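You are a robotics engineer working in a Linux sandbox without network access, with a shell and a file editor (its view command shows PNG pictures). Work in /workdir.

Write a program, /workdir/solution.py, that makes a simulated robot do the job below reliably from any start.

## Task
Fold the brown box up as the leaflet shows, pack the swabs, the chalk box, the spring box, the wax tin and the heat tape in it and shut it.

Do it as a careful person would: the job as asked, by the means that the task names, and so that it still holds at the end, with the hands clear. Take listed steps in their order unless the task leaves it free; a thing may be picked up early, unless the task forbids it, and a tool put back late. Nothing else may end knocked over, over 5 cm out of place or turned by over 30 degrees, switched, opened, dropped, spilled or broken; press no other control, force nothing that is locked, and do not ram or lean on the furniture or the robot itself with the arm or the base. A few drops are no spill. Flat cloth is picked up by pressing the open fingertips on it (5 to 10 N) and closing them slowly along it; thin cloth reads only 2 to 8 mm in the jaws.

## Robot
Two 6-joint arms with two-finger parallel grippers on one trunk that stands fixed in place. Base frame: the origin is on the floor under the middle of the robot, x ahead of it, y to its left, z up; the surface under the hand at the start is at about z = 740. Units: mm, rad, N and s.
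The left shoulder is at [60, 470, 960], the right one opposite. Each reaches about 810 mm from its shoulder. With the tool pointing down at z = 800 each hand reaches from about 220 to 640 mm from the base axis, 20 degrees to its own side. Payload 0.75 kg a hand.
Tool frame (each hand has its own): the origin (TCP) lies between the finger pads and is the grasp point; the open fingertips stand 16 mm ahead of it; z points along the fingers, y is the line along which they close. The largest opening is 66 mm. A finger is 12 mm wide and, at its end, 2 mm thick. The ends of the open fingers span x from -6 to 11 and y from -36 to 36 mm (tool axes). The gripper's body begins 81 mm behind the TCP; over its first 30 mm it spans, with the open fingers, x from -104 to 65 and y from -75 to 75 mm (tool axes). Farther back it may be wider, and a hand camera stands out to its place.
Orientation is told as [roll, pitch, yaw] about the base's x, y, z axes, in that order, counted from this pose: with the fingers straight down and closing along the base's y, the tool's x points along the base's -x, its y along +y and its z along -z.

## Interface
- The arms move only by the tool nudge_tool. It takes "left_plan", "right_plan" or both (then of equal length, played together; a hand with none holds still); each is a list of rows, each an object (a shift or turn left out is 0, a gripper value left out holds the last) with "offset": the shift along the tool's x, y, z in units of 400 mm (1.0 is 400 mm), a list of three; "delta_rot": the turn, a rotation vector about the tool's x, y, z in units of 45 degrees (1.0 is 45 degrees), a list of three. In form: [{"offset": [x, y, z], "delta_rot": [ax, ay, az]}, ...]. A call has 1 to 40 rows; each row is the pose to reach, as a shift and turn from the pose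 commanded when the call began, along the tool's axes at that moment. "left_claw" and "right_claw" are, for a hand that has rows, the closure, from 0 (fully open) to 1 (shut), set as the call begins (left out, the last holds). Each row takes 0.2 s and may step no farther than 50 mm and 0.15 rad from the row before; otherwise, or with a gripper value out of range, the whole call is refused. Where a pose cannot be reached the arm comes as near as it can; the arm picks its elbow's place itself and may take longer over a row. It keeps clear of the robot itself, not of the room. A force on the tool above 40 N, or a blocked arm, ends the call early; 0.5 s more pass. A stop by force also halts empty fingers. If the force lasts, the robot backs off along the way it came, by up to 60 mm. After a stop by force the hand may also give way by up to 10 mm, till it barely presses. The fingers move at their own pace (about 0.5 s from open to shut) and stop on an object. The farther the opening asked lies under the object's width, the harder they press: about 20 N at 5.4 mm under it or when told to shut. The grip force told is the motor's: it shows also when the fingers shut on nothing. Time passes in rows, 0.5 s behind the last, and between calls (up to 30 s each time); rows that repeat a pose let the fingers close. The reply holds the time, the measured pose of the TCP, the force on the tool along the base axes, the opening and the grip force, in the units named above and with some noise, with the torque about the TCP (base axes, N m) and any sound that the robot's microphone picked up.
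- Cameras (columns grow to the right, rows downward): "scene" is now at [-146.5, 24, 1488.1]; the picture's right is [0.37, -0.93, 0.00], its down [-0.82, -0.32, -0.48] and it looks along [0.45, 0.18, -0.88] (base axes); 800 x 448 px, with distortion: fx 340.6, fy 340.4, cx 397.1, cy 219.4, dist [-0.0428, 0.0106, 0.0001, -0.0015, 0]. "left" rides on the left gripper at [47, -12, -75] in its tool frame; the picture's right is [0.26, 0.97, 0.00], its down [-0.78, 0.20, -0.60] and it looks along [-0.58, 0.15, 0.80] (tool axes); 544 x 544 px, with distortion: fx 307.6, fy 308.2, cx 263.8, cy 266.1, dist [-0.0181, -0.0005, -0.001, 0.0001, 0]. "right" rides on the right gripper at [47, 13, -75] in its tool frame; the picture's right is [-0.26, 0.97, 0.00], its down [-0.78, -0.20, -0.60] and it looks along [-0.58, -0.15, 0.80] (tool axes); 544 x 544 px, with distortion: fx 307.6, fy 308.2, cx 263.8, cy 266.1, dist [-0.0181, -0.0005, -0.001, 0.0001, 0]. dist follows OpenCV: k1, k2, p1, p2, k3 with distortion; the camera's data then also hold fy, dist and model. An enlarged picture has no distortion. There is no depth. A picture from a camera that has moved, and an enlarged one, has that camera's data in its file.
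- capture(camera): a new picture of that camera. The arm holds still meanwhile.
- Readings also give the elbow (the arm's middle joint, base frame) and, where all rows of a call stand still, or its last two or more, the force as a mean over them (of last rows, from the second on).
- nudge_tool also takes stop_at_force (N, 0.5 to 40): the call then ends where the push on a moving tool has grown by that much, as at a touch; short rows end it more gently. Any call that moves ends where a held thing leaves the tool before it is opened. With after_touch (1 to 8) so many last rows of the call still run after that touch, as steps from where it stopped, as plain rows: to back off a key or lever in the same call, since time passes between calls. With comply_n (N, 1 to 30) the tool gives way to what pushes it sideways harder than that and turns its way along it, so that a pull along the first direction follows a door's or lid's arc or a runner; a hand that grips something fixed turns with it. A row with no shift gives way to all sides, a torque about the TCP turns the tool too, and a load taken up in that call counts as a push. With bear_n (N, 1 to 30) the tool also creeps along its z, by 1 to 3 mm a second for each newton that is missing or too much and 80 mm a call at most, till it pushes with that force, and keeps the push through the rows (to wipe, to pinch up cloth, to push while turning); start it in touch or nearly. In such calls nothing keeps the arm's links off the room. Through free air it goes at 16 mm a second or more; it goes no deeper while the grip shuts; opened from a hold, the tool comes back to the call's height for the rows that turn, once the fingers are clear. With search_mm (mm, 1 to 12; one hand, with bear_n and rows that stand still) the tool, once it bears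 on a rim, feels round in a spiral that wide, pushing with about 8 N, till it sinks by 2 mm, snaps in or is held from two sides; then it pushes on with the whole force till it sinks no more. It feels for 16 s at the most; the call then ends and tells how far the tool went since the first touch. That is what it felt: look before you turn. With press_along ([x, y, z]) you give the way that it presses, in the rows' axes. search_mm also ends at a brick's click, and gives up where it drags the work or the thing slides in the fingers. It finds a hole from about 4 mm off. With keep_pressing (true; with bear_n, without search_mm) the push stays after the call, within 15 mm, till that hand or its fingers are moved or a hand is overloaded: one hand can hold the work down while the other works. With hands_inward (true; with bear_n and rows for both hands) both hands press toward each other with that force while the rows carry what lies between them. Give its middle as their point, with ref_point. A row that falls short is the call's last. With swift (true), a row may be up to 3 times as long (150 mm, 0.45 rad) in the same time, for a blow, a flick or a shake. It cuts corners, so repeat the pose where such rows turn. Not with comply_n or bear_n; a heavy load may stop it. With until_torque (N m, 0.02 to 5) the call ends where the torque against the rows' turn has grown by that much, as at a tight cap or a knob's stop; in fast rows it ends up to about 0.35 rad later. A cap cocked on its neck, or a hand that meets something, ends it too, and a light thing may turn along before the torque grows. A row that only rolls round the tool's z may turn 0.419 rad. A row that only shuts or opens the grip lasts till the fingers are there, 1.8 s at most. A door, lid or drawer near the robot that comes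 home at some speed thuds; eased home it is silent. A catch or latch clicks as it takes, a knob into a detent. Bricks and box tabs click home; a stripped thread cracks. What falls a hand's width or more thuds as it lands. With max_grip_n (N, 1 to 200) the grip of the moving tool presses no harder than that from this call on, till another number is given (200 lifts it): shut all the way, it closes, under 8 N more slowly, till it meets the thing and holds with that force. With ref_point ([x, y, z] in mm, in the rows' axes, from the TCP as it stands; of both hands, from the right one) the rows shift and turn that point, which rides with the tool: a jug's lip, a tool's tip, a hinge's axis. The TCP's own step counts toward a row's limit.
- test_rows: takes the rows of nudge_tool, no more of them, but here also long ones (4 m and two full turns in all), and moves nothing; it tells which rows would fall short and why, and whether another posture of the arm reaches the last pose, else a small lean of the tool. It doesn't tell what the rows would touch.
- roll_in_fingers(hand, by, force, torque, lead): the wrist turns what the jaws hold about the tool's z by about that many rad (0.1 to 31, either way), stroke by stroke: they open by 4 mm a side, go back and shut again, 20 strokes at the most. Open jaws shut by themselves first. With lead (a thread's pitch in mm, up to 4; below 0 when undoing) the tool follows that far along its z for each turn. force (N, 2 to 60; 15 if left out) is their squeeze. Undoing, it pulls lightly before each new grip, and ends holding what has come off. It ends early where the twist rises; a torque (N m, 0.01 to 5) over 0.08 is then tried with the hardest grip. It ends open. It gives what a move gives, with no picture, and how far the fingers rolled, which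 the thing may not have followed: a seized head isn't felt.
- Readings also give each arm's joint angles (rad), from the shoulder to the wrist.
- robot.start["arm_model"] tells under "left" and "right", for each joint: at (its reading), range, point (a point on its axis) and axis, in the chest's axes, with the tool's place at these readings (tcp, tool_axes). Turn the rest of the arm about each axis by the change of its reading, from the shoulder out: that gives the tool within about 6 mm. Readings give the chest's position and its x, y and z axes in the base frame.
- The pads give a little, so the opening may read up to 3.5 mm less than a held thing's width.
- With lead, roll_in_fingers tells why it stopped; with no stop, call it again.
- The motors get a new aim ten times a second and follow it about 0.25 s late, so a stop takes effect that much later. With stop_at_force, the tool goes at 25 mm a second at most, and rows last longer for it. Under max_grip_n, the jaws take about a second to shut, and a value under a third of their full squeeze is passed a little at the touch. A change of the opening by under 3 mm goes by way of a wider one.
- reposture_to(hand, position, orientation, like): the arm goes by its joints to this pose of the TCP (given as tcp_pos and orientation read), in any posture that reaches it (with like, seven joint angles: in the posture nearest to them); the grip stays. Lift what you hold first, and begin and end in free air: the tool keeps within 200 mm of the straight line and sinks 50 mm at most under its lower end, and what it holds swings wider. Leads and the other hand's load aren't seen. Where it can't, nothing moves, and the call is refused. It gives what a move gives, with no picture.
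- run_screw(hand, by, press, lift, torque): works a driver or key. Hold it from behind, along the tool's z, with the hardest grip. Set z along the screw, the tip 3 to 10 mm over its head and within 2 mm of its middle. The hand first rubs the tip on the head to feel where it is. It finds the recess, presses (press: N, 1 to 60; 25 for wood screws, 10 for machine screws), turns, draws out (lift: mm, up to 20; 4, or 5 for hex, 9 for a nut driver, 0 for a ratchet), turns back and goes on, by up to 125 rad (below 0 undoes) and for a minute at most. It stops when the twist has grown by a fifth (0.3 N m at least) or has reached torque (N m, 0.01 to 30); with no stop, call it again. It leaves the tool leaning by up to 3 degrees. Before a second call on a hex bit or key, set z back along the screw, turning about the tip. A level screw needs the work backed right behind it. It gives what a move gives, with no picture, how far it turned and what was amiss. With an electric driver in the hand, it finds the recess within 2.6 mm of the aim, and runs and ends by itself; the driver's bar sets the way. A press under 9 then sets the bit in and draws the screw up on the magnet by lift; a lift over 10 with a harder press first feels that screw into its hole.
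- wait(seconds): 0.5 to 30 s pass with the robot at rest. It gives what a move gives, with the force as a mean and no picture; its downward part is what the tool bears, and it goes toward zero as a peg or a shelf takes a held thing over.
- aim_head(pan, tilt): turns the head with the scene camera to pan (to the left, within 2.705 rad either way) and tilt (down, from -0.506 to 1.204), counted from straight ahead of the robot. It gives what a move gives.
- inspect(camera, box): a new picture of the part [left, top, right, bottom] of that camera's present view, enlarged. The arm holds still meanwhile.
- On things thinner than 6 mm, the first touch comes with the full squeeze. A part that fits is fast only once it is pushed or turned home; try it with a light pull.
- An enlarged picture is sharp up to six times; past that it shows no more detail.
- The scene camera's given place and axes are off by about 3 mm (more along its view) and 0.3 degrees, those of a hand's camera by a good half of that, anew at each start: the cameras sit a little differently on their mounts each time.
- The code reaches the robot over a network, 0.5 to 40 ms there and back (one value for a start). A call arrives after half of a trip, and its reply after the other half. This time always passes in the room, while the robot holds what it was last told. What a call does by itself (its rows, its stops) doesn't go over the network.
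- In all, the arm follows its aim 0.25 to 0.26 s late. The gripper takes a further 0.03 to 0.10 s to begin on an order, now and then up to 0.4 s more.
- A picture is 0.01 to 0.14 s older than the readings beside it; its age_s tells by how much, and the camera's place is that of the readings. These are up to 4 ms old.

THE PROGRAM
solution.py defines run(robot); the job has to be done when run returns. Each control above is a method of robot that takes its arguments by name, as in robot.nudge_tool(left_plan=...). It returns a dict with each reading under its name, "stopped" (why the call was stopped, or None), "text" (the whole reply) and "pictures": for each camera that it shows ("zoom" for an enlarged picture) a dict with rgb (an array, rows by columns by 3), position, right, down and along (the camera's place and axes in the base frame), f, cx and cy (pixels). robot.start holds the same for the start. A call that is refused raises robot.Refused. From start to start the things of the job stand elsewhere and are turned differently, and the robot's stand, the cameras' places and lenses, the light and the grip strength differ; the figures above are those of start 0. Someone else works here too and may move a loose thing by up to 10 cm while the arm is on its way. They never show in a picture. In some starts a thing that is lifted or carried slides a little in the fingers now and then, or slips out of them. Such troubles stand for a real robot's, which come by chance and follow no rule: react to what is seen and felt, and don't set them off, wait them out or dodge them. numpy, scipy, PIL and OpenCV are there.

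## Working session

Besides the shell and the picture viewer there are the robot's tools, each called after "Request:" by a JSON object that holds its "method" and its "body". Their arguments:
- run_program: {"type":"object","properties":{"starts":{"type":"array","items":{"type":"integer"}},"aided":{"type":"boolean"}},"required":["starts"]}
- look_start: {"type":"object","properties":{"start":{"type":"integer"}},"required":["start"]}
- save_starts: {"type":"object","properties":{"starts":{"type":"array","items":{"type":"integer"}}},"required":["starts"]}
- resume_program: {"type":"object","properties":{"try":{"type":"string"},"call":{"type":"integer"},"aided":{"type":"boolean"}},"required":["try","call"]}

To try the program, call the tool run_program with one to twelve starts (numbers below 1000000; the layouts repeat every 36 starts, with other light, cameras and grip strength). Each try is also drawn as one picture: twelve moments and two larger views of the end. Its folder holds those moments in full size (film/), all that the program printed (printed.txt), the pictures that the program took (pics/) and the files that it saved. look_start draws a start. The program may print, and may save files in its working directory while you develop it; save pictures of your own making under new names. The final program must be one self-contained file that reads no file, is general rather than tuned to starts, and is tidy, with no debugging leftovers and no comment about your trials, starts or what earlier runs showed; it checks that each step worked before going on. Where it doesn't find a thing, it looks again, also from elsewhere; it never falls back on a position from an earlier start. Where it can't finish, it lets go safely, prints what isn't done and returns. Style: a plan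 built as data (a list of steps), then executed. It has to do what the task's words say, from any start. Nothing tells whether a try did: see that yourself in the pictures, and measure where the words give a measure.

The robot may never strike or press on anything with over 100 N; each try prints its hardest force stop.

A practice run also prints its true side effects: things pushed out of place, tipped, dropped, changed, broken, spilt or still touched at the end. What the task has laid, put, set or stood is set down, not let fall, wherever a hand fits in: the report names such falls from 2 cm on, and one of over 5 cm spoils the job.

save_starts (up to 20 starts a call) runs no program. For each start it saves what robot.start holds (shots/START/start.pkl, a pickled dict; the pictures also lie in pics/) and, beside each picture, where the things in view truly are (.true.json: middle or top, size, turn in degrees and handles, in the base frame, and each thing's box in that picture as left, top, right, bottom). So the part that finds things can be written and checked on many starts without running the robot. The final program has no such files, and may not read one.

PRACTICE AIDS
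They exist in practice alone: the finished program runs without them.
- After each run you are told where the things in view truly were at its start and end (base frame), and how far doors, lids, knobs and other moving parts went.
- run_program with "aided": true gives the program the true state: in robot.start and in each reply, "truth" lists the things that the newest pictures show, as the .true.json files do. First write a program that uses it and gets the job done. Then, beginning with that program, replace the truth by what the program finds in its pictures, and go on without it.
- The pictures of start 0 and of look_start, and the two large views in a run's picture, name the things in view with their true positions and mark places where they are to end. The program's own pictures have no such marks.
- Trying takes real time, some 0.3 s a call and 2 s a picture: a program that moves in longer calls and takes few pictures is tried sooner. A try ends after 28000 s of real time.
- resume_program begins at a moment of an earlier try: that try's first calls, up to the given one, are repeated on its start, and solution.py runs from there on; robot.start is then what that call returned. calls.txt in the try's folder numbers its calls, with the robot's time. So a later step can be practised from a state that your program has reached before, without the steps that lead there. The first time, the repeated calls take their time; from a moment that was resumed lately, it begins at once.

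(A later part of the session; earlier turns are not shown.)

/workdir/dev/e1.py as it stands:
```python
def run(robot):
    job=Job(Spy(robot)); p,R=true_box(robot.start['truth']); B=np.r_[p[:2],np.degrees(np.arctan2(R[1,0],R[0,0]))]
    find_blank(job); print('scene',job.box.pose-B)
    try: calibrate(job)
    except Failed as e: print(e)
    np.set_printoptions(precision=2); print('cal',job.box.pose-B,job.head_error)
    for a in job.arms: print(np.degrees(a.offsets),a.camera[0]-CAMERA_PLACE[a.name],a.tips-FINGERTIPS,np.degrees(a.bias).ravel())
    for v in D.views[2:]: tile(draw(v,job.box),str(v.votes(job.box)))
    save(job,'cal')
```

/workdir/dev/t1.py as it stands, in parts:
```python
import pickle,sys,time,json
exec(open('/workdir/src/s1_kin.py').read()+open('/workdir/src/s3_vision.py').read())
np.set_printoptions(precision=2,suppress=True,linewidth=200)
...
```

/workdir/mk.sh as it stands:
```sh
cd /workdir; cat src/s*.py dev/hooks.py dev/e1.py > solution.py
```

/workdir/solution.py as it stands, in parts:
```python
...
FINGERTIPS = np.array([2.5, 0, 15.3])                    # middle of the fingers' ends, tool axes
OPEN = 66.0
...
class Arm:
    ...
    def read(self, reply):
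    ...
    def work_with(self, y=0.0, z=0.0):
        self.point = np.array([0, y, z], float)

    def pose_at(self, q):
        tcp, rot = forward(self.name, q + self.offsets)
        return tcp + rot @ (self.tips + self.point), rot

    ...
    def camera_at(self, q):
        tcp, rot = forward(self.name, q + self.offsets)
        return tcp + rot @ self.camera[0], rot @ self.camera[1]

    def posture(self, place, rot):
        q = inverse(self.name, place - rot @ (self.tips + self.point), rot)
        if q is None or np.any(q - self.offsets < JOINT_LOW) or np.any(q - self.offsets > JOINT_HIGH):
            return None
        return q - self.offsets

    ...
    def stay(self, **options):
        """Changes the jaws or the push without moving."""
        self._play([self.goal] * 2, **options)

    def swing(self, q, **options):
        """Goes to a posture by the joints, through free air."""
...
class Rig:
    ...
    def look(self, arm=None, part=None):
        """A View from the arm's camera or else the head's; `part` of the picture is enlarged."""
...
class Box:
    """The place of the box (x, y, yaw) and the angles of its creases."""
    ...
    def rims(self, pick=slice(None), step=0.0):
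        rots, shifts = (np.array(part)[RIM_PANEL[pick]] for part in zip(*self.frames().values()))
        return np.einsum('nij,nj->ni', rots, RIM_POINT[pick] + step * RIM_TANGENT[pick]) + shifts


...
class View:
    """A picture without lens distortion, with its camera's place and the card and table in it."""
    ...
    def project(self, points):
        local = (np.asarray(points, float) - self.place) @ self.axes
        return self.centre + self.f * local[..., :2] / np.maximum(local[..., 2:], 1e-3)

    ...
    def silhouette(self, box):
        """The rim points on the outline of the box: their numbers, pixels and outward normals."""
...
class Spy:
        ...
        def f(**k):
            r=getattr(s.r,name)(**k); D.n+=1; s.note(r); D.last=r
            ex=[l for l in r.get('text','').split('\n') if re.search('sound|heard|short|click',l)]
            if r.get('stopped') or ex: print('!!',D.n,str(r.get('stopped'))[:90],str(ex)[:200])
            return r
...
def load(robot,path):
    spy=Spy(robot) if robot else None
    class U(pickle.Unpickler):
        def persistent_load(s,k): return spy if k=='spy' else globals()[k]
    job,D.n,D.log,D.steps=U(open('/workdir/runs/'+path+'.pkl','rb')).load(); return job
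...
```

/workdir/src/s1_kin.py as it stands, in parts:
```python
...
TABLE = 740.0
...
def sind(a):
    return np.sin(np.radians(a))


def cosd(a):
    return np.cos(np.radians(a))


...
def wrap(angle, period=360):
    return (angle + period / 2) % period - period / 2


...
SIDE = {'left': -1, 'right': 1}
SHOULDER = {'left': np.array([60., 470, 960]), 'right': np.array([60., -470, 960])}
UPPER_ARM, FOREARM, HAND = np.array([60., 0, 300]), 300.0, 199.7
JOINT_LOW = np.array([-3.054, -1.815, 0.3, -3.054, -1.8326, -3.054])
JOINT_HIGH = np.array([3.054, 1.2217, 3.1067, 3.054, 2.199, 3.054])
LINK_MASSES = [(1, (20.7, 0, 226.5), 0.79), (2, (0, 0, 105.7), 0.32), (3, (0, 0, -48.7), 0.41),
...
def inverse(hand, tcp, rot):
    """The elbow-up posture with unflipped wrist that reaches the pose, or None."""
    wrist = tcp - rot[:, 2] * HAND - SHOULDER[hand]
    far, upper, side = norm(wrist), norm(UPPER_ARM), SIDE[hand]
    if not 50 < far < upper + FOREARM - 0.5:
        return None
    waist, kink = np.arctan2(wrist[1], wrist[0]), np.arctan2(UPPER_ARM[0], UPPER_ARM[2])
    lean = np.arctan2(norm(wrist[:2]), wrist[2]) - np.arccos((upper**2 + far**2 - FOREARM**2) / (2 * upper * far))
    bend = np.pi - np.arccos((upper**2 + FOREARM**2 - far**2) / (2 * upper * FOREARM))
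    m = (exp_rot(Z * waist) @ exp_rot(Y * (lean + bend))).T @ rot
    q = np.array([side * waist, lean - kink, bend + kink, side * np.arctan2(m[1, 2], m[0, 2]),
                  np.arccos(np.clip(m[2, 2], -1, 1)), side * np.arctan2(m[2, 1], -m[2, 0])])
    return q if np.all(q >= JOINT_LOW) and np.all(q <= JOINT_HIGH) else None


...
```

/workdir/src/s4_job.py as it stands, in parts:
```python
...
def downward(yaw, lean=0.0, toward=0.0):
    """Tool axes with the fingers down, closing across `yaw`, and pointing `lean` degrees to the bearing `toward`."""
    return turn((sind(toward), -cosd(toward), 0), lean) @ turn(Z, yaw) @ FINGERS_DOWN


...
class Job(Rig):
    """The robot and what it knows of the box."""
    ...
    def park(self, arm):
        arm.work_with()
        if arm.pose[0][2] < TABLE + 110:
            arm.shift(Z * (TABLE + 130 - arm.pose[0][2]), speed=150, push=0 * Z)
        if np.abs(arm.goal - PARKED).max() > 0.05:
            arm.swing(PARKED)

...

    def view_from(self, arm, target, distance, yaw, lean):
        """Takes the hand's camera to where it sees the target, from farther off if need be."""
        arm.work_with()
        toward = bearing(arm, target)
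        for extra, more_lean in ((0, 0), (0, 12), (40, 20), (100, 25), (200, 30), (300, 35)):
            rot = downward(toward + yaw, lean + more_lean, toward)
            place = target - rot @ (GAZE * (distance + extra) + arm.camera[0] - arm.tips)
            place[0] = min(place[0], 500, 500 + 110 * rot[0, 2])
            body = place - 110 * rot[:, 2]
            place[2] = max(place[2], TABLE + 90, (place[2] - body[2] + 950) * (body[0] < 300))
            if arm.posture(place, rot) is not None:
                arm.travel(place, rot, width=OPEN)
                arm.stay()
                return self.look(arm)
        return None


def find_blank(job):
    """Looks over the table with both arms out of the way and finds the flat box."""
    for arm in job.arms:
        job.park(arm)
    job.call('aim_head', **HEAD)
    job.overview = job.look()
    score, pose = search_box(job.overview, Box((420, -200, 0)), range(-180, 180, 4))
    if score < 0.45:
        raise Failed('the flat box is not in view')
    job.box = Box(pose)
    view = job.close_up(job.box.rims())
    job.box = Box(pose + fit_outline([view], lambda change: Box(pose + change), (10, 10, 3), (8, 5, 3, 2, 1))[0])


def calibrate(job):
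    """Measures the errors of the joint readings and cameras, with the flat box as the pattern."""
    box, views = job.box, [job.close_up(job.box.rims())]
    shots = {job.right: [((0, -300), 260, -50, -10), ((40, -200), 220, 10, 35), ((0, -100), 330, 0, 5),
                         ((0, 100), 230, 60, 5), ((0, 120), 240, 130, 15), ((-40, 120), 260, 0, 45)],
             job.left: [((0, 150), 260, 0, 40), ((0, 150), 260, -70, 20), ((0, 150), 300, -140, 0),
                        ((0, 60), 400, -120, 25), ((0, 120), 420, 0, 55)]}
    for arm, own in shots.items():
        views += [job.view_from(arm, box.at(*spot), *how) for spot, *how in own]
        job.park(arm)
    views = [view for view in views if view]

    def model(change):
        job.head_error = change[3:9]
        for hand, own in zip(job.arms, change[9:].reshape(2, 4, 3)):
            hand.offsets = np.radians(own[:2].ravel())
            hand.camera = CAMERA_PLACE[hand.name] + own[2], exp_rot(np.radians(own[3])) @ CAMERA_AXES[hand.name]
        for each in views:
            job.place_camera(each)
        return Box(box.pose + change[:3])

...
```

```bash
cd /workdir; python3 - <<'E'
import re
s=open('src/s1_kin.py').read()
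s=s.replace('''    q = np.array([side * waist, lean - kink, bend + kink, side * np.arctan2(m[1, 2], m[0, 2]),
                  np.arccos(np.clip(m[2, 2], -1, 1)), side * np.arctan2(m[2, 1], -m[2, 0])])
''','''    flip = 1 if m[0, 2] > -0.3 * abs(m[1, 2]) else -1
    q = np.array([side * waist, lean - kink, bend + kink, side * np.arctan2(flip * m[1, 2], flip * m[0, 2]),
                  flip * np.arccos(np.clip(m[2, 2], -1, 1)), side * np.arctan2(flip * m[2, 1], -flip * m[2, 0])])
''').replace("with unflipped wrist that","with little forearm roll that").replace("[-3.054, -1.815, 0.3,","[-0.9, -1.815, 0.3,").replace("[3.054, 1.2217, 3.1067,","[1.6, 1.2217, 3.0,")
open('src/s1_kin.py','w').write(s)
s=open('src/s4_job.py').read()
a=s.index("    def view_from"); b=s.index("def find_blank")
s=s[:a]+'''    def vantage(self, arm, height, yaw, lean, toward):
        """The posture with this height and attitude (counted from the arm's own bearing) that shows the blank best."""
        arm.work_with()
        outline = self.box.rims(self.overview.silhouette(self.box)[0])
        options = []
        for waist in SIDE[arm.name] * np.arange(-15, 66, 5):
            rot = downward(waist + yaw, lean, waist + toward)
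            for radius in range(300, 700, 25):
                place = SHOULDER[arm.name] * (1, 1, 0) + (radius * cosd(waist), radius * sind(waist), TABLE + height)
                body, q = place - 110 * rot[:, 2], arm.posture(place, rot)
                if q is not None and max(place[0], body[0]) < 510 and body[0] > (220 if body[2] > 950 else 300):
                    eye, axes = arm.camera_at(q)
                    x, y, z = ((outline - eye) @ axes).T
                    seen = (np.abs(x) < 0.8 * z) & (y > -0.8 * z) & (y < 0.2 * z - np.abs(x))
                    options.append((np.sum(z[seen] ** -0.7), tuple(q)))
        return np.array(max(options)[1])


'''+s[b:]
s=re.sub(r"GAZE = .*\n","",s)
a=s.index("    shots = {"); b=s.index("\n    def model(change):\n        job.head_error")
s=s[:a]+'''    for arm in job.arms:
        side = SIDE[arm.name]
        for height, yaw, lean, toward in ((150, 0, 50, 0), (110, 0, 10, 0), (120, 50, 25, 70), (130, 130, 25, 0),
                                          (240, 60, 5, 180), (130, -50, 20, -60)):
            arm.swing(job.vantage(arm, height, side * yaw, lean, side * toward), width=OPEN)
            arm.stay()
            views.append(job.look(arm))
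        job.park(arm)
'''+s[b:]
open('src/s4_job.py','w').write(s)
E
sh mk.sh; cat > dev/t2.py <<'E'
import json,pickle
exec(open('/workdir/solution.py').read())
for s in (23,6,3):
    S=pickle.load(open(f'/workdir/shots/{s}/start.pkl','rb'))
    class Rb: start=S
    job=Job(Rb); job.overview=View(S['pictures']['scene'],'scene')
    T=json.load(open(f'/workdir/shots/{s}/pics/000_scene.true.json'))['things']; b=[t for t in T if t['name']=='brown box'][0]; job.box=Box([*b['centre'][:2],wrap(b['yaw']+180)])
    o=job.box.rims(job.overview.silhouette(job.box)[0])
    for arm in job.arms:
        side = SIDE[arm.name]
        for height, yaw, lean, toward in ((150, 0, 50, 0), (110, 0, 10, 0), (120, 50, 25, 70), (130, 130, 25, 0),(240, 60, 5, 180), (130, -50, 20, -60)):
            q=job.vantage(arm, height, side * yaw, lean, side * toward); eye,axes=arm.camera_at(q); x,y,z=((o-eye)@axes).T; seen = (np.abs(x) < 0.8 * z) & (y > -0.8 * z) & (y < 0.2 * z - np.abs(x))
            print(s,arm.name,arm.pose_at(q)[0].astype(int),np.degrees(q).astype(int),seen.mean().round(2))
E
python3 dev/t2.py
```

```text
23 left [285  80 889] [ 59   5 132   0  -8   0] 1.0
23 left [389  -1 850] [55 43 61  0 65  0] 0.25
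23 left [404 -21 860] [ 46  54  41  24  79 -61] 0.4
23 left [313 -73 870] [  65   36   73    0   45 -129] 0.26
23 left [322  15 980] [ 60  43  34   0 106 -59] 0.31
23 left [313 -73 870] [ 71  50  45 -18  76  59] 0.33
23 right [ 341 -307  890] [ 29 -15 157   0 -11   0] 0.36
23 right [ 333 -144  850] [ 49  16 107   0  45   0] 0.27
23 right [ 355 -522  860] [-27   0 132  32  50 -89] 0.33
23 right [ 325 -204  869] [  45    0  131    0   24 -129] 0.28
23 right [ 462 -132  980] [ 40  43  34   0 106 -59] 0.43
23 right [285 -80 870] [ 68  19  99 -22  54  70] 0.37
6 left [372 -71 890] [59 30 90  0  8  0] 0.91
6 left [418 -41 850] [55 60 28  0 80  0] 0.14
6 left [404 -21 860] [ 46  54  41  24  79 -61] 0.19
6 left [493 -47 870] [  50   56   36    0   62 -129] 0.23
6 left [431  98 980] [ 45  43  34   0 106 -59] 0.02
6 left [324 -96 869] [ 70  62  21 -18  87  55] 0.21
6 right [ 349 -547  890] [-14 -21 161   0 -10   0] 0.35
6 right [ 367 -254  850] [ 35   8 119   0  41   0] 0.27
6 right [ 355 -417  860] [ -7   0 132  32  50 -89] 0.32
6 right [ 377 -322  869] [  25   -4  136    0   23 -129] 0.33
6 right [ 493 -220  980] [ 30  34  50   0  99 -59] 0.34
6 right [ 404 -180  870] [ 48  19  99 -22  54  70] 0.37
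3 left [303 121 890] [ 54   1 138   0  -9   0] 0.77
3 left [431  98 850] [45 33 79  0 57  0] 0.19
3 left [313 -73 860] [ 56  54  41  24  79 -61] 0.32
3 left [462 132 870] [  40   22   96    0   35 -129] 0.27
3 left [332  80 980] [ 55  28  62   0  94 -59] 0.35
3 left [271  16 870] [ 72  28  85 -21  59  67] 0.24
3 right [ 328 -245  890] [ 40 -11 152   0 -11   0] 0.5
3 right [ 229 -107  850] [ 65  12 113   0  43   0] 0.22
3 right [ 387 -240  860] [ 22  15 110  30  54 -81] 0.31
3 right [ 449 -245  870] [  30   11  115    0   28 -129] 0.27
3 right [ 347 -228  980] [ 40   7  92   0  84 -59] 0.41
3 right [ 388 -350  870] [ 31   4 123 -25  48  77] 0.23
```

```bash
cd /workdir; for s in 23 6 3 31; do python3 dev/dry.py $s; done
```

```text
dry ok 86 s 15 views
dry ok 84 s 15 views
dry ok 83 s 15 views
dry ok 84 s 15 views
```

Request:
{"method": "run_program", "body": {"starts": [23,6,3,31], "aided": true}}

```text
start 23: the program ran to its end; ended at 72 s after 46 calls; force stops 0; side effects: none; picture: runs/043_start23/film.png
truly, at the start (base frame, mm): brown box middle [437.0, -215.0, 741.0], turned -172.0 degrees; swabs middle [480.0, 182.0, 750.0], turned 115.0 degrees; brown box inside top [438.0, -217.0, 743.0], turned -172.0 degrees; chalk box middle [384.0, 276.0, 749.0], turned -116.0 degrees; spring box middle [562.0, 44.0, 750.0], turned -142.0 degrees; wax tin middle [440.0, 73.0, 750.0], turned 112.0 degrees; heat tape middle [288.0, 33.0, 749.0], turned 78.0 degrees; brown box right front ear middle [290.0, -113.0, 741.0], turned to -0.0 degrees (shut 90.0, open 0.0); brown box front wall middle [420.0, -96.0, 741.0], turned to -0.0 degrees (shut 90.0, open 0.0); brown box wall top middle [416.0, -69.0, 741.0], turned to -0.0 degrees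 (shut 90.0, open 0.0); brown box right side middle [308.0, -234.0, 741.0], turned to 0.0 degrees (shut 90.0, open 0.0); brown box inner wall middle [412.0, -42.0, 741.0], turned to 0.0 degrees (shut 90.0, open 0.0); brown box left front ear middle [549.0, -75.0, 741.0], turned to -0.0 degrees (shut 90.0, open 0.0); brown box right back ear middle [326.0, -353.0, 741.0], turned to 0.0 degrees (shut 90.0, open 0.0); brown box back wall middle [455.0, -335.0, 741.0], turned to -0.0 degrees (shut 90.0, open 0.0); brown box left side middle [567.0, -196.0, 741.0], turned to 0.0 degrees (shut 90.0, open 0.0)
truly, at the end (base frame, mm): brown box middle [437.0, -215.0, 741.0], turned -172.0 degrees; swabs middle [480.0, 182.0, 750.0], turned 115.0 degrees; brown box inside top [438.0, -217.0, 743.0], turned -172.0 degrees; chalk box middle [384.0, 276.0, 749.0], turned -116.0 degrees; spring box middle [562.0, 44.0, 750.0], turned -142.0 degrees; wax tin middle [440.0, 73.0, 750.0], turned 112.0 degrees; heat tape middle [288.0, 33.0, 749.0], turned 78.0 degrees; brown box right lid wing middle [353.0, -470.0, 741.0], turned to 0.0 degrees (shut 90.0, open 0.0); brown box lid middle [472.0, -449.0, 741.0], turned to 0.0 degrees (shut 90.0, open 0.0); brown box right back ear middle [326.0, -353.0, 741.0], turned to 0.0 degrees (shut 90.0, open 0.0); cross bar middle [352.0, 605.0, 749.0], turned 1.0 degrees; brown box lid flap middle [489.0, -559.0, 741.0], turned to 0.0 degrees (shut 90.0, open 0.0); brown box back wall middle [455.0, -335.0, 741.0], turned to -0.0 degrees (shut 90.0, open 0.0); spacer block middle [525.0, 608.0, 751.0], turned -3.0 degrees; baby sleeve middle [371.0, 673.0, 746.0], turned -91.0 degrees; brown box left lid wing middle [592.0, -434.0,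 741.0], turned to 0.0 degrees (shut 90.0, open 0.0)
truly, parts that move: brown box right front ear turns from 90 (shut) to 0 (open) degrees: -0 at the start, -0 to -0 on the way, -0 at the end; brown box front wall turns from 90 (shut) to 0 (open) degrees: -0 at the start, -0 to -0 on the way, -0 at the end; brown box wall top turns from 90 (shut) to 0 (open) degrees: -0 at the start, -0 to -0 on the way, -0 at the end; brown box right side turns from 90 (shut) to 0 (open) degrees: 0 at the start, 0 to 0 on the way, 0 at the end; brown box inner wall turns from 90 (shut) to 0 (open) degrees: 0 at the start, 0 to 0 on the way, 0 at the end; brown box left front ear turns from 90 (shut) to 0 (open) degrees: -0 at the start, -0 to -0 on the way, -0 at the end; brown box right back ear turns from 90 (shut) to 0 (open) degrees: 0 at the start, 0 to 0 on the way, 0 at the end; brown box back wall turns from 90 (shut) to 0 (open) degrees: -0 at the start, -0 to -0 on the way, -0 at the end
scene [ 0.4  0.3 -0. ]
cal [-5.28 -0.68  0.05] [-6.71 -2.5  -1.03  0.04 -0.08  0.08]
[ 0.45 -0.04 -0.03 -0.23  0.71  3.29] [ 1.65  0.91 -0.63] [0.   0.24 1.12] [ 0.02 -0.01  0.29  0.02 -0.12  0.23  0.02 -0.12  0.12 -0.04 -0.07 -0.02]
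[ 0.72  0.05 -0.13 -2.32  1.88 -1.75] [ 1.35  0.06 -3.41] [0.   0.41 1.9 ] [-0.1   0.08 -0.05  0.09  0.01  0.1   0.01  0.1  -0.13  0.04  0.04  0.01]
CHECKPOINT cal 46 72 B437,-215,741,8 t0

start 6: the program ran to its end; ended at 69 s after 46 calls; force stops 0; side effects: none; picture: runs/043_start6/film.png
truly, at the start (base frame, mm): brown box middle [511.0, -368.0, 741.0], turned 179.0 degrees; swabs middle [546.0, 244.0, 750.0], turned 72.0 degrees; brown box inside top [511.0, -370.0, 743.0], turned 179.0 degrees; chalk box middle [525.0, 72.0, 749.0], turned -112.0 degrees; spring box middle [344.0, 145.0, 750.0], turned -102.0 degrees; wax tin middle [317.0, 16.0, 750.0], turned 88.0 degrees; heat tape middle [425.0, 78.0, 749.0], turned -98.0 degrees; brown box right front ear middle [382.0, -245.0, 741.0], turned to -0.0 degrees (shut 90.0, open 0.0); brown box inner wall middle [513.0, -193.0, 741.0], turned to 0.0 degrees (shut 90.0, open 0.0); brown box wall top middle [513.0, -220.0, 741.0], turned to -0.0 degrees (shut 90.0, open 0.0); brown box front wall middle [513.0, -248.0, 741.0], turned to -0.0 degrees (shut 90.0, open 0.0); brown box right side middle [380.0, -367.0, 741.0], turned to 0.0 degrees (shut 90.0, open 0.0); brown box left front ear middle [643.0, -247.0, 741.0], turned to -0.0 degrees (shut 90.0, open 0.0); brown box right back ear middle [379.0, -487.0, 741.0], turned to 0.0 degrees (shut 90.0, open 0.0); brown box left side middle [642.0, -370.0, 741.0], turned to 0.0 degrees (shut 90.0, open 0.0); brown box back wall middle [510.0, -489.0, 741.0], turned to -0.0 degrees (shut 90.0, open 0.0)
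truly, at the end (base frame, mm): brown box middle [511.0, -368.0, 741.0], turned 179.0 degrees; swabs middle [546.0, 244.0, 750.0], turned 72.0 degrees; brown box inside top [511.0, -370.0, 743.0], turned 179.0 degrees; chalk box middle [525.0, 72.0, 749.0], turned -112.0 degrees; spring box middle [344.0, 145.0, 750.0], turned -102.0 degrees; wax tin middle [317.0, 16.0, 750.0], turned 88.0 degrees; heat tape middle [425.0, 78.0, 749.0], turned -98.0 degrees; brown box right back ear middle [379.0, -487.0, 741.0], turned to 0.0 degrees (shut 90.0, open 0.0); cross bar middle [402.0, 555.0, 749.0], turned 1.0 degrees; brown box right side middle [380.0, -367.0, 741.0], turned to 0.0 degrees (shut 90.0, open 0.0); brown box back wall middle [510.0, -489.0, 741.0], turned to -0.0 degrees (shut 90.0, open 0.0); brown box right lid wing middle [388.0, -607.0, 741.0], turned to 0.0 degrees (shut 90.0, open 0.0); baby sleeve middle [421.0, 623.0, 746.0], turned -91.0 degrees; brown box lid middle [509.0, -605.0, 741.0], turned to 0.0 degrees (shut 90.0, open 0.0); spacer block middle [575.0, 558.0, 751.0], turned -3.0 degrees; brown box right front ear middle [382.0, -245.0, 741.0], turned to -0.0 degrees (shut 90.0, open 0.0)
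truly, parts that move: brown box right front ear turns from 90 (shut) to 0 (open) degrees: -0 at the start, -0 to -0 on the way, -0 at the end; brown box inner wall turns from 90 (shut) to 0 (open) degrees: 0 at the start, 0 to 0 on the way, 0 at the end; brown box wall top turns from 90 (shut) to 0 (open) degrees: -0 at the start, -0 to -0 on the way, -0 at the end; brown box front wall turns from 90 (shut) to 0 (open) degrees: -0 at the start, -0 to -0 on the way, -0 at the end; brown box right side turns from 90 (shut) to 0 (open) degrees: 0 at the start, 0 to 0 on the way, 0 at the end; brown box left front ear turns from 90 (shut) to 0 (open) degrees: -0 at the start, -0 to -0 on the way, -0 at the end; brown box right back ear turns from 90 (shut) to 0 (open) degrees: 0 at the start, 0 to 0 on the way, 0 at the end; brown box left side turns from 90 (shut) to 0 (open) degrees: 0 at the start, 0 to 0 on the way, 0 at the end
scene [ 3.2 -2.7 -0.3]
cal [-1.31  1.46  0.12] [-9.59 -0.3   0.85  0.04 -0.1   0.43]
[-1.59  0.24 -0.25  2.93  3.08 -3.3 ] [ 0.7   1.41 -2.48] [ 0.    0.85 -1.52] [-0.12  0.13  0.5   0.05  0.14  0.19  0.02 -0.11 -0.09 -0.01  0.08  0.01]
[ 0.07 -0.07 -0.01  0.06  0.52  1.73] [ 1.16  0.79 -1.32] [0.   0.06 0.28] [-0.12  0.02  0.12  0.1   0.11 -0.    0.05  0.02 -0.12  0.05 -0.03  0.01]
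CHECKPOINT cal 46 69 B511,-368,741,-1 t0

start 3: the program ran to its end; ended at 69 s after 46 calls; force stops 0; side effects: none; picture: runs/043_start3/film.png
truly, at the start (base frame, mm): brown box middle [448.0, -107.0, 741.0], turned 146.0 degrees; swabs middle [503.0, 284.0, 750.0], turned 86.0 degrees; brown box inside top [447.0, -108.0, 743.0], turned 146.0 degrees; chalk box middle [270.0, 243.0, 749.0], turned -83.0 degrees; spring box middle [357.0, 202.0, 750.0], turned 147.0 degrees; wax tin middle [466.0, 148.0, 750.0], turned -44.0 degrees; heat tape middle [602.0, 136.0, 749.0], turned 83.0 degrees; brown box right side middle [340.0, -33.0, 741.0], turned to 0.0 degrees (shut 90.0, open 0.0); brown box right back ear middle [272.0, -132.0, 741.0], turned to 0.0 degrees (shut 90.0, open 0.0); brown box right front ear middle [410.0, 68.0, 741.0], turned to -0.0 degrees (shut 90.0, open 0.0); brown box back wall middle [380.0, -207.0, 741.0], turned to -0.0 degrees (shut 90.0, open 0.0); brown box front wall middle [516.0, -7.0, 741.0], turned to -0.0 degrees (shut 90.0, open 0.0); brown box wall top middle [532.0, 15.0, 741.0], turned to -0.0 degrees (shut 90.0, open 0.0); brown box inner wall middle [547.0, 37.0, 741.0], turned to 0.0 degrees (shut 90.0, open 0.0); brown box right lid wing middle [213.0, -236.0, 741.0], turned to 0.0 degrees (shut 90.0, open 0.0); brown box left side middle [556.0, -181.0, 741.0], turned to 0.0 degrees (shut 90.0, open 0.0)
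truly, at the end (base frame, mm): brown box middle [448.0, -107.0, 741.0], turned 146.0 degrees; swabs middle [503.0, 284.0, 750.0], turned 86.0 degrees; brown box inside top [447.0, -108.0, 743.0], turned 146.0 degrees; chalk box middle [270.0, 243.0, 749.0], turned -83.0 degrees; spring box middle [357.0, 202.0, 750.0], turned 147.0 degrees; wax tin middle [466.0, 148.0, 750.0], turned -44.0 degrees; heat tape middle [602.0, 136.0, 749.0], turned 83.0 degrees; brown box left lid wing middle [412.0, -373.0, 741.0], turned to 0.0 degrees (shut 90.0, open 0.0); brown box lid flap middle [252.0, -393.0, 741.0], turned to 0.0 degrees (shut 90.0, open 0.0); cross bar middle [352.0, 655.0, 749.0], turned 1.0 degrees; brown box lid middle [314.0, -302.0, 741.0], turned to 0.0 degrees (shut 90.0, open 0.0); brown box left back ear middle [488.0, -280.0, 741.0], turned to 0.0 degrees (shut 90.0, open 0.0); spacer block middle [525.0, 658.0, 751.0], turned -3.0 degrees; baby sleeve middle [371.0, 723.0, 746.0], turned -91.0 degrees; brown box back wall middle [380.0, -207.0, 741.0], turned to -0.0 degrees (shut 90.0, open 0.0); brown box right lid wing middle [213.0, -236.0, 741.0], turned to 0.0 degrees (shut 90.0, open 0.0)
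truly, parts that move: brown box right side turns from 90 (shut) to 0 (open) degrees: 0 at the start, 0 to 0 on the way, 0 at the end; brown box right back ear turns from 90 (shut) to 0 (open) degrees: 0 at the start, 0 to 0 on the way, 0 at the end; brown box right front ear turns from 90 (shut) to 0 (open) degrees: -0 at the start, -0 to -0 on the way, -0 at the end; brown box back wall turns from 90 (shut) to 0 (open) degrees: -0 at the start, -0 to -0 on the way, -0 at the end; brown box front wall turns from 90 (shut) to 0 (open) degrees: -0 at the start, -0 to -0 on the way, -0 at the end; brown box wall top turns from 90 (shut) to 0 (open) degrees: -0 at the start, -0 to -0 on the way, -0 at the end; brown box inner wall turns from 90 (shut) to 0 (open) degrees: 0 at the start, 0 to 0 on the way, 0 at the end; brown box right lid wing turns from 90 (shut) to 0 (open) degrees: 0 at the start, 0 to 0 on the way, 0 at the end
scene [ 1.1 -0.7  0.1]
cal [-3.65  2.48  0.12] [-2.76  2.7  -3.33 -0.04 -0.03  0.11]
[-0.88 -0.21  0.1   1.43  2.55 -4.73] [ 2.53 -1.97 -2.38] [ 0.   -0.27  1.87] [ 0.    0.01  0.09 -0.   -0.08  0.16  0.05  0.06 -0.01 -0.    0.08 -0.06]
[-0.37 -0.03 -0.14  1.88  1.08  2.81] [-0.69 -0.39  0.07] [0.   0.29 0.84] [-0.05  0.04  0.11  0.05  0.13 -0.1   0.05 -0.04 -0.08  0.12  0.02 -0.  ]
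CHECKPOINT cal 46 69 B448,-107,741,-34 t0

start 31: the program ran to its end; ended at 70 s after 46 calls; force stops 0; side effects: none; picture: runs/043_start31/film.png
truly, at the start (base frame, mm): brown box middle [371.0, -322.0, 741.0], turned 162.0 degrees; swabs middle [346.0, 186.0, 750.0], turned -153.0 degrees; brown box inside top [371.0, -324.0, 743.0], turned 162.0 degrees; chalk box middle [313.0, 92.0, 749.0], turned -12.0 degrees; spring box middle [360.0, -37.0, 750.0], turned -114.0 degrees; wax tin middle [400.0, 64.0, 750.0], turned 48.0 degrees; heat tape middle [462.0, -18.0, 749.0], turned -88.0 degrees; brown box front wall middle [409.0, -208.0, 741.0], turned to -0.0 degrees (shut 90.0, open 0.0); brown box wall top middle [418.0, -182.0, 741.0], turned to -0.0 degrees (shut 90.0, open 0.0); brown box inner wall middle [427.0, -156.0, 741.0], turned to 0.0 degrees (shut 90.0, open 0.0); brown box right side middle [247.0, -281.0, 741.0], turned to 0.0 degrees (shut 90.0, open 0.0); brown box left side middle [495.0, -364.0, 741.0], turned to 0.0 degrees (shut 90.0, open 0.0); brown box right front ear middle [286.0, -165.0, 741.0], turned to -0.0 degrees (shut 90.0, open 0.0); brown box left front ear middle [534.0, -248.0, 741.0], turned to -0.0 degrees (shut 90.0, open 0.0); brown box back wall middle [333.0, -437.0, 741.0], turned to -0.0 degrees (shut 90.0, open 0.0); brown box right back ear middle [209.0, -395.0, 741.0], turned to 0.0 degrees (shut 90.0, open 0.0)
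truly, at the end (base frame, mm): brown box middle [371.0, -322.0, 741.0], turned 162.0 degrees; swabs middle [346.0, 186.0, 750.0], turned -153.0 degrees; brown box inside top [371.0, -324.0, 743.0], turned 162.0 degrees; chalk box middle [313.0, 92.0, 749.0], turned -12.0 degrees; spring box middle [360.0, -37.0, 750.0], turned -114.0 degrees; wax tin middle [400.0, 64.0, 750.0], turned 48.0 degrees; heat tape middle [462.0, -18.0, 749.0], turned -88.0 degrees; cross bar middle [352.0, 505.0, 749.0], turned 1.0 degrees; brown box back wall middle [333.0, -437.0, 741.0], turned to -0.0 degrees (shut 90.0, open 0.0); brown box left back ear middle [457.0, -478.0, 741.0], turned to 0.0 degrees (shut 90.0, open 0.0); baby sleeve middle [371.0, 573.0, 746.0], turned -91.0 degrees; brown box lid middle [297.0, -547.0, 741.0], turned to 0.0 degrees (shut 90.0, open 0.0); brown box left lid wing middle [410.0, -588.0, 741.0], turned to 0.0 degrees (shut 90.0, open 0.0); spacer block middle [525.0, 508.0, 751.0], turned -3.0 degrees; brown box left side middle [495.0, -364.0, 741.0], turned to 0.0 degrees (shut 90.0, open 0.0); brown box right back ear middle [209.0, -395.0, 741.0], turned to 0.0 degrees (shut 90.0, open 0.0)
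truly, parts that move: brown box front wall turns from 90 (shut) to 0 (open) degrees: -0 at the start, -0 to -0 on the way, -0 at the end; brown box wall top turns from 90 (shut) to 0 (open) degrees: -0 at the start, -0 to -0 on the way, -0 at the end; brown box inner wall turns from 90 (shut) to 0 (open) degrees: 0 at the start, 0 to 0 on the way, 0 at the end; brown box right side turns from 90 (shut) to 0 (open) degrees: 0 at the start, 0 to 0 on the way, 0 at the end; brown box left side turns from 90 (shut) to 0 (open) degrees: 0 at the start, 0 to 0 on the way, 0 at the end; brown box right front ear turns from 90 (shut) to 0 (open) degrees: -0 at the start, -0 to -0 on the way, -0 at the end; brown box left front ear turns from 90 (shut) to 0 (open) degrees: -0 at the start, -0 to -0 on the way, -0 at the end; brown box back wall turns from 90 (shut) to 0 (open) degrees: -0 at the start, -0 to -0 on the way, -0 at the end
scene [-8.   7.8 -0.1]
cal [ 0.37  1.67 -0.38] [-1.66  0.43  0.95 -0.17 -0.43 -0.29]
[ 1.97 -0.05  0.35 -5.09 -1.41 -0.43] [ 0.04 -1.   -0.08] [0.   0.28 1.54] [-0.08  0.25 -0.21 -0.    0.09  0.12  0.06  0.11 -0.22  0.01  0.11  0.  ]
[ 0.82  0.96 -1.16 -2.22  0.76  0.74] [-0.44  0.26 -3.88] [ 0.    0.48 -1.  ] [-0.05 -0.08  0.13 -0.03  0.08  0.05  0.07 -0.02  0.01  0.03  0.03  0.21]
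CHECKPOINT cal 46 70 B371,-322,741,-18 t0
```

View /workdir/runs/043_start31/snaps0.jpg

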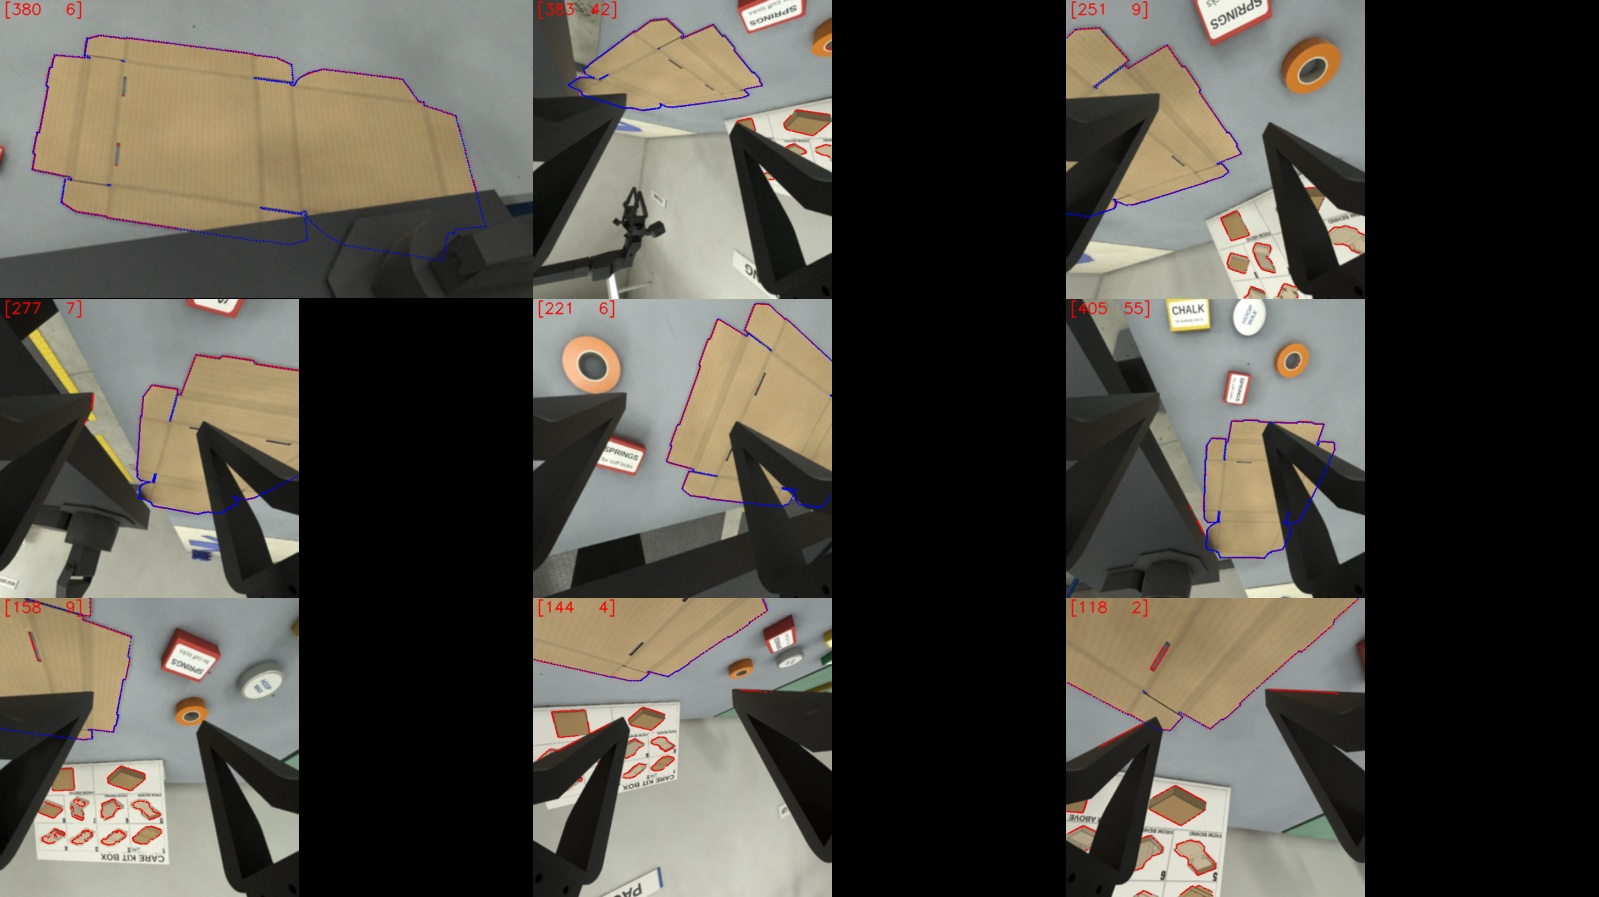

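```bash
cd /workdir; tail -3 runs/043_start23/calls.txt; python3 - <<'E'
import glob,json
exec(open('solution.py').read())
I=[]
for s in (23,6,3,31):
    job=load(None,f'043_start{s}/cal'); row=[]
    for a in job.arms:
        V=[View(dict(json.load(open(f[:-3]+'json')),rgb=cv2.imread(f)[...,::-1]),a.name) for f in sorted(glob.glob(f'runs/043_start{s}/pics/*{a.name}.png'))[1:]]
        light=np.percentile([v.rgb.mean(-1) for v in V],70,axis=0); v=V[0]; v.place,v.axes=a.camera
        for sd in(-1,1):
            P=v.project([FINGERTIPS+(x,sd*33,0) for x in(-5,5)]); c=np.round(P.mean(0)).astype(int)-22
            im=cv2.cvtColor(cv2.resize(light[c[1]:c[1]+44,c[0]:c[0]+44],None,fx=4,fy=4,interpolation=cv2.INTER_LINEAR).astype(np.uint8),cv2.COLOR_GRAY2BGR)
            for p in P: cv2.circle(im,tuple(np.round((p-c+.5)*4-.5).astype(int).tolist()),2,(0,0,255),-1)
            row.append(im)
    I.append(np.hstack(row))
cv2.imwrite('/tmp/a.png',np.vstack(I))
E
```

```text
44 67.8 s nudge_tool
45 67.9 s capture
46 71.6 s nudge_tool
```

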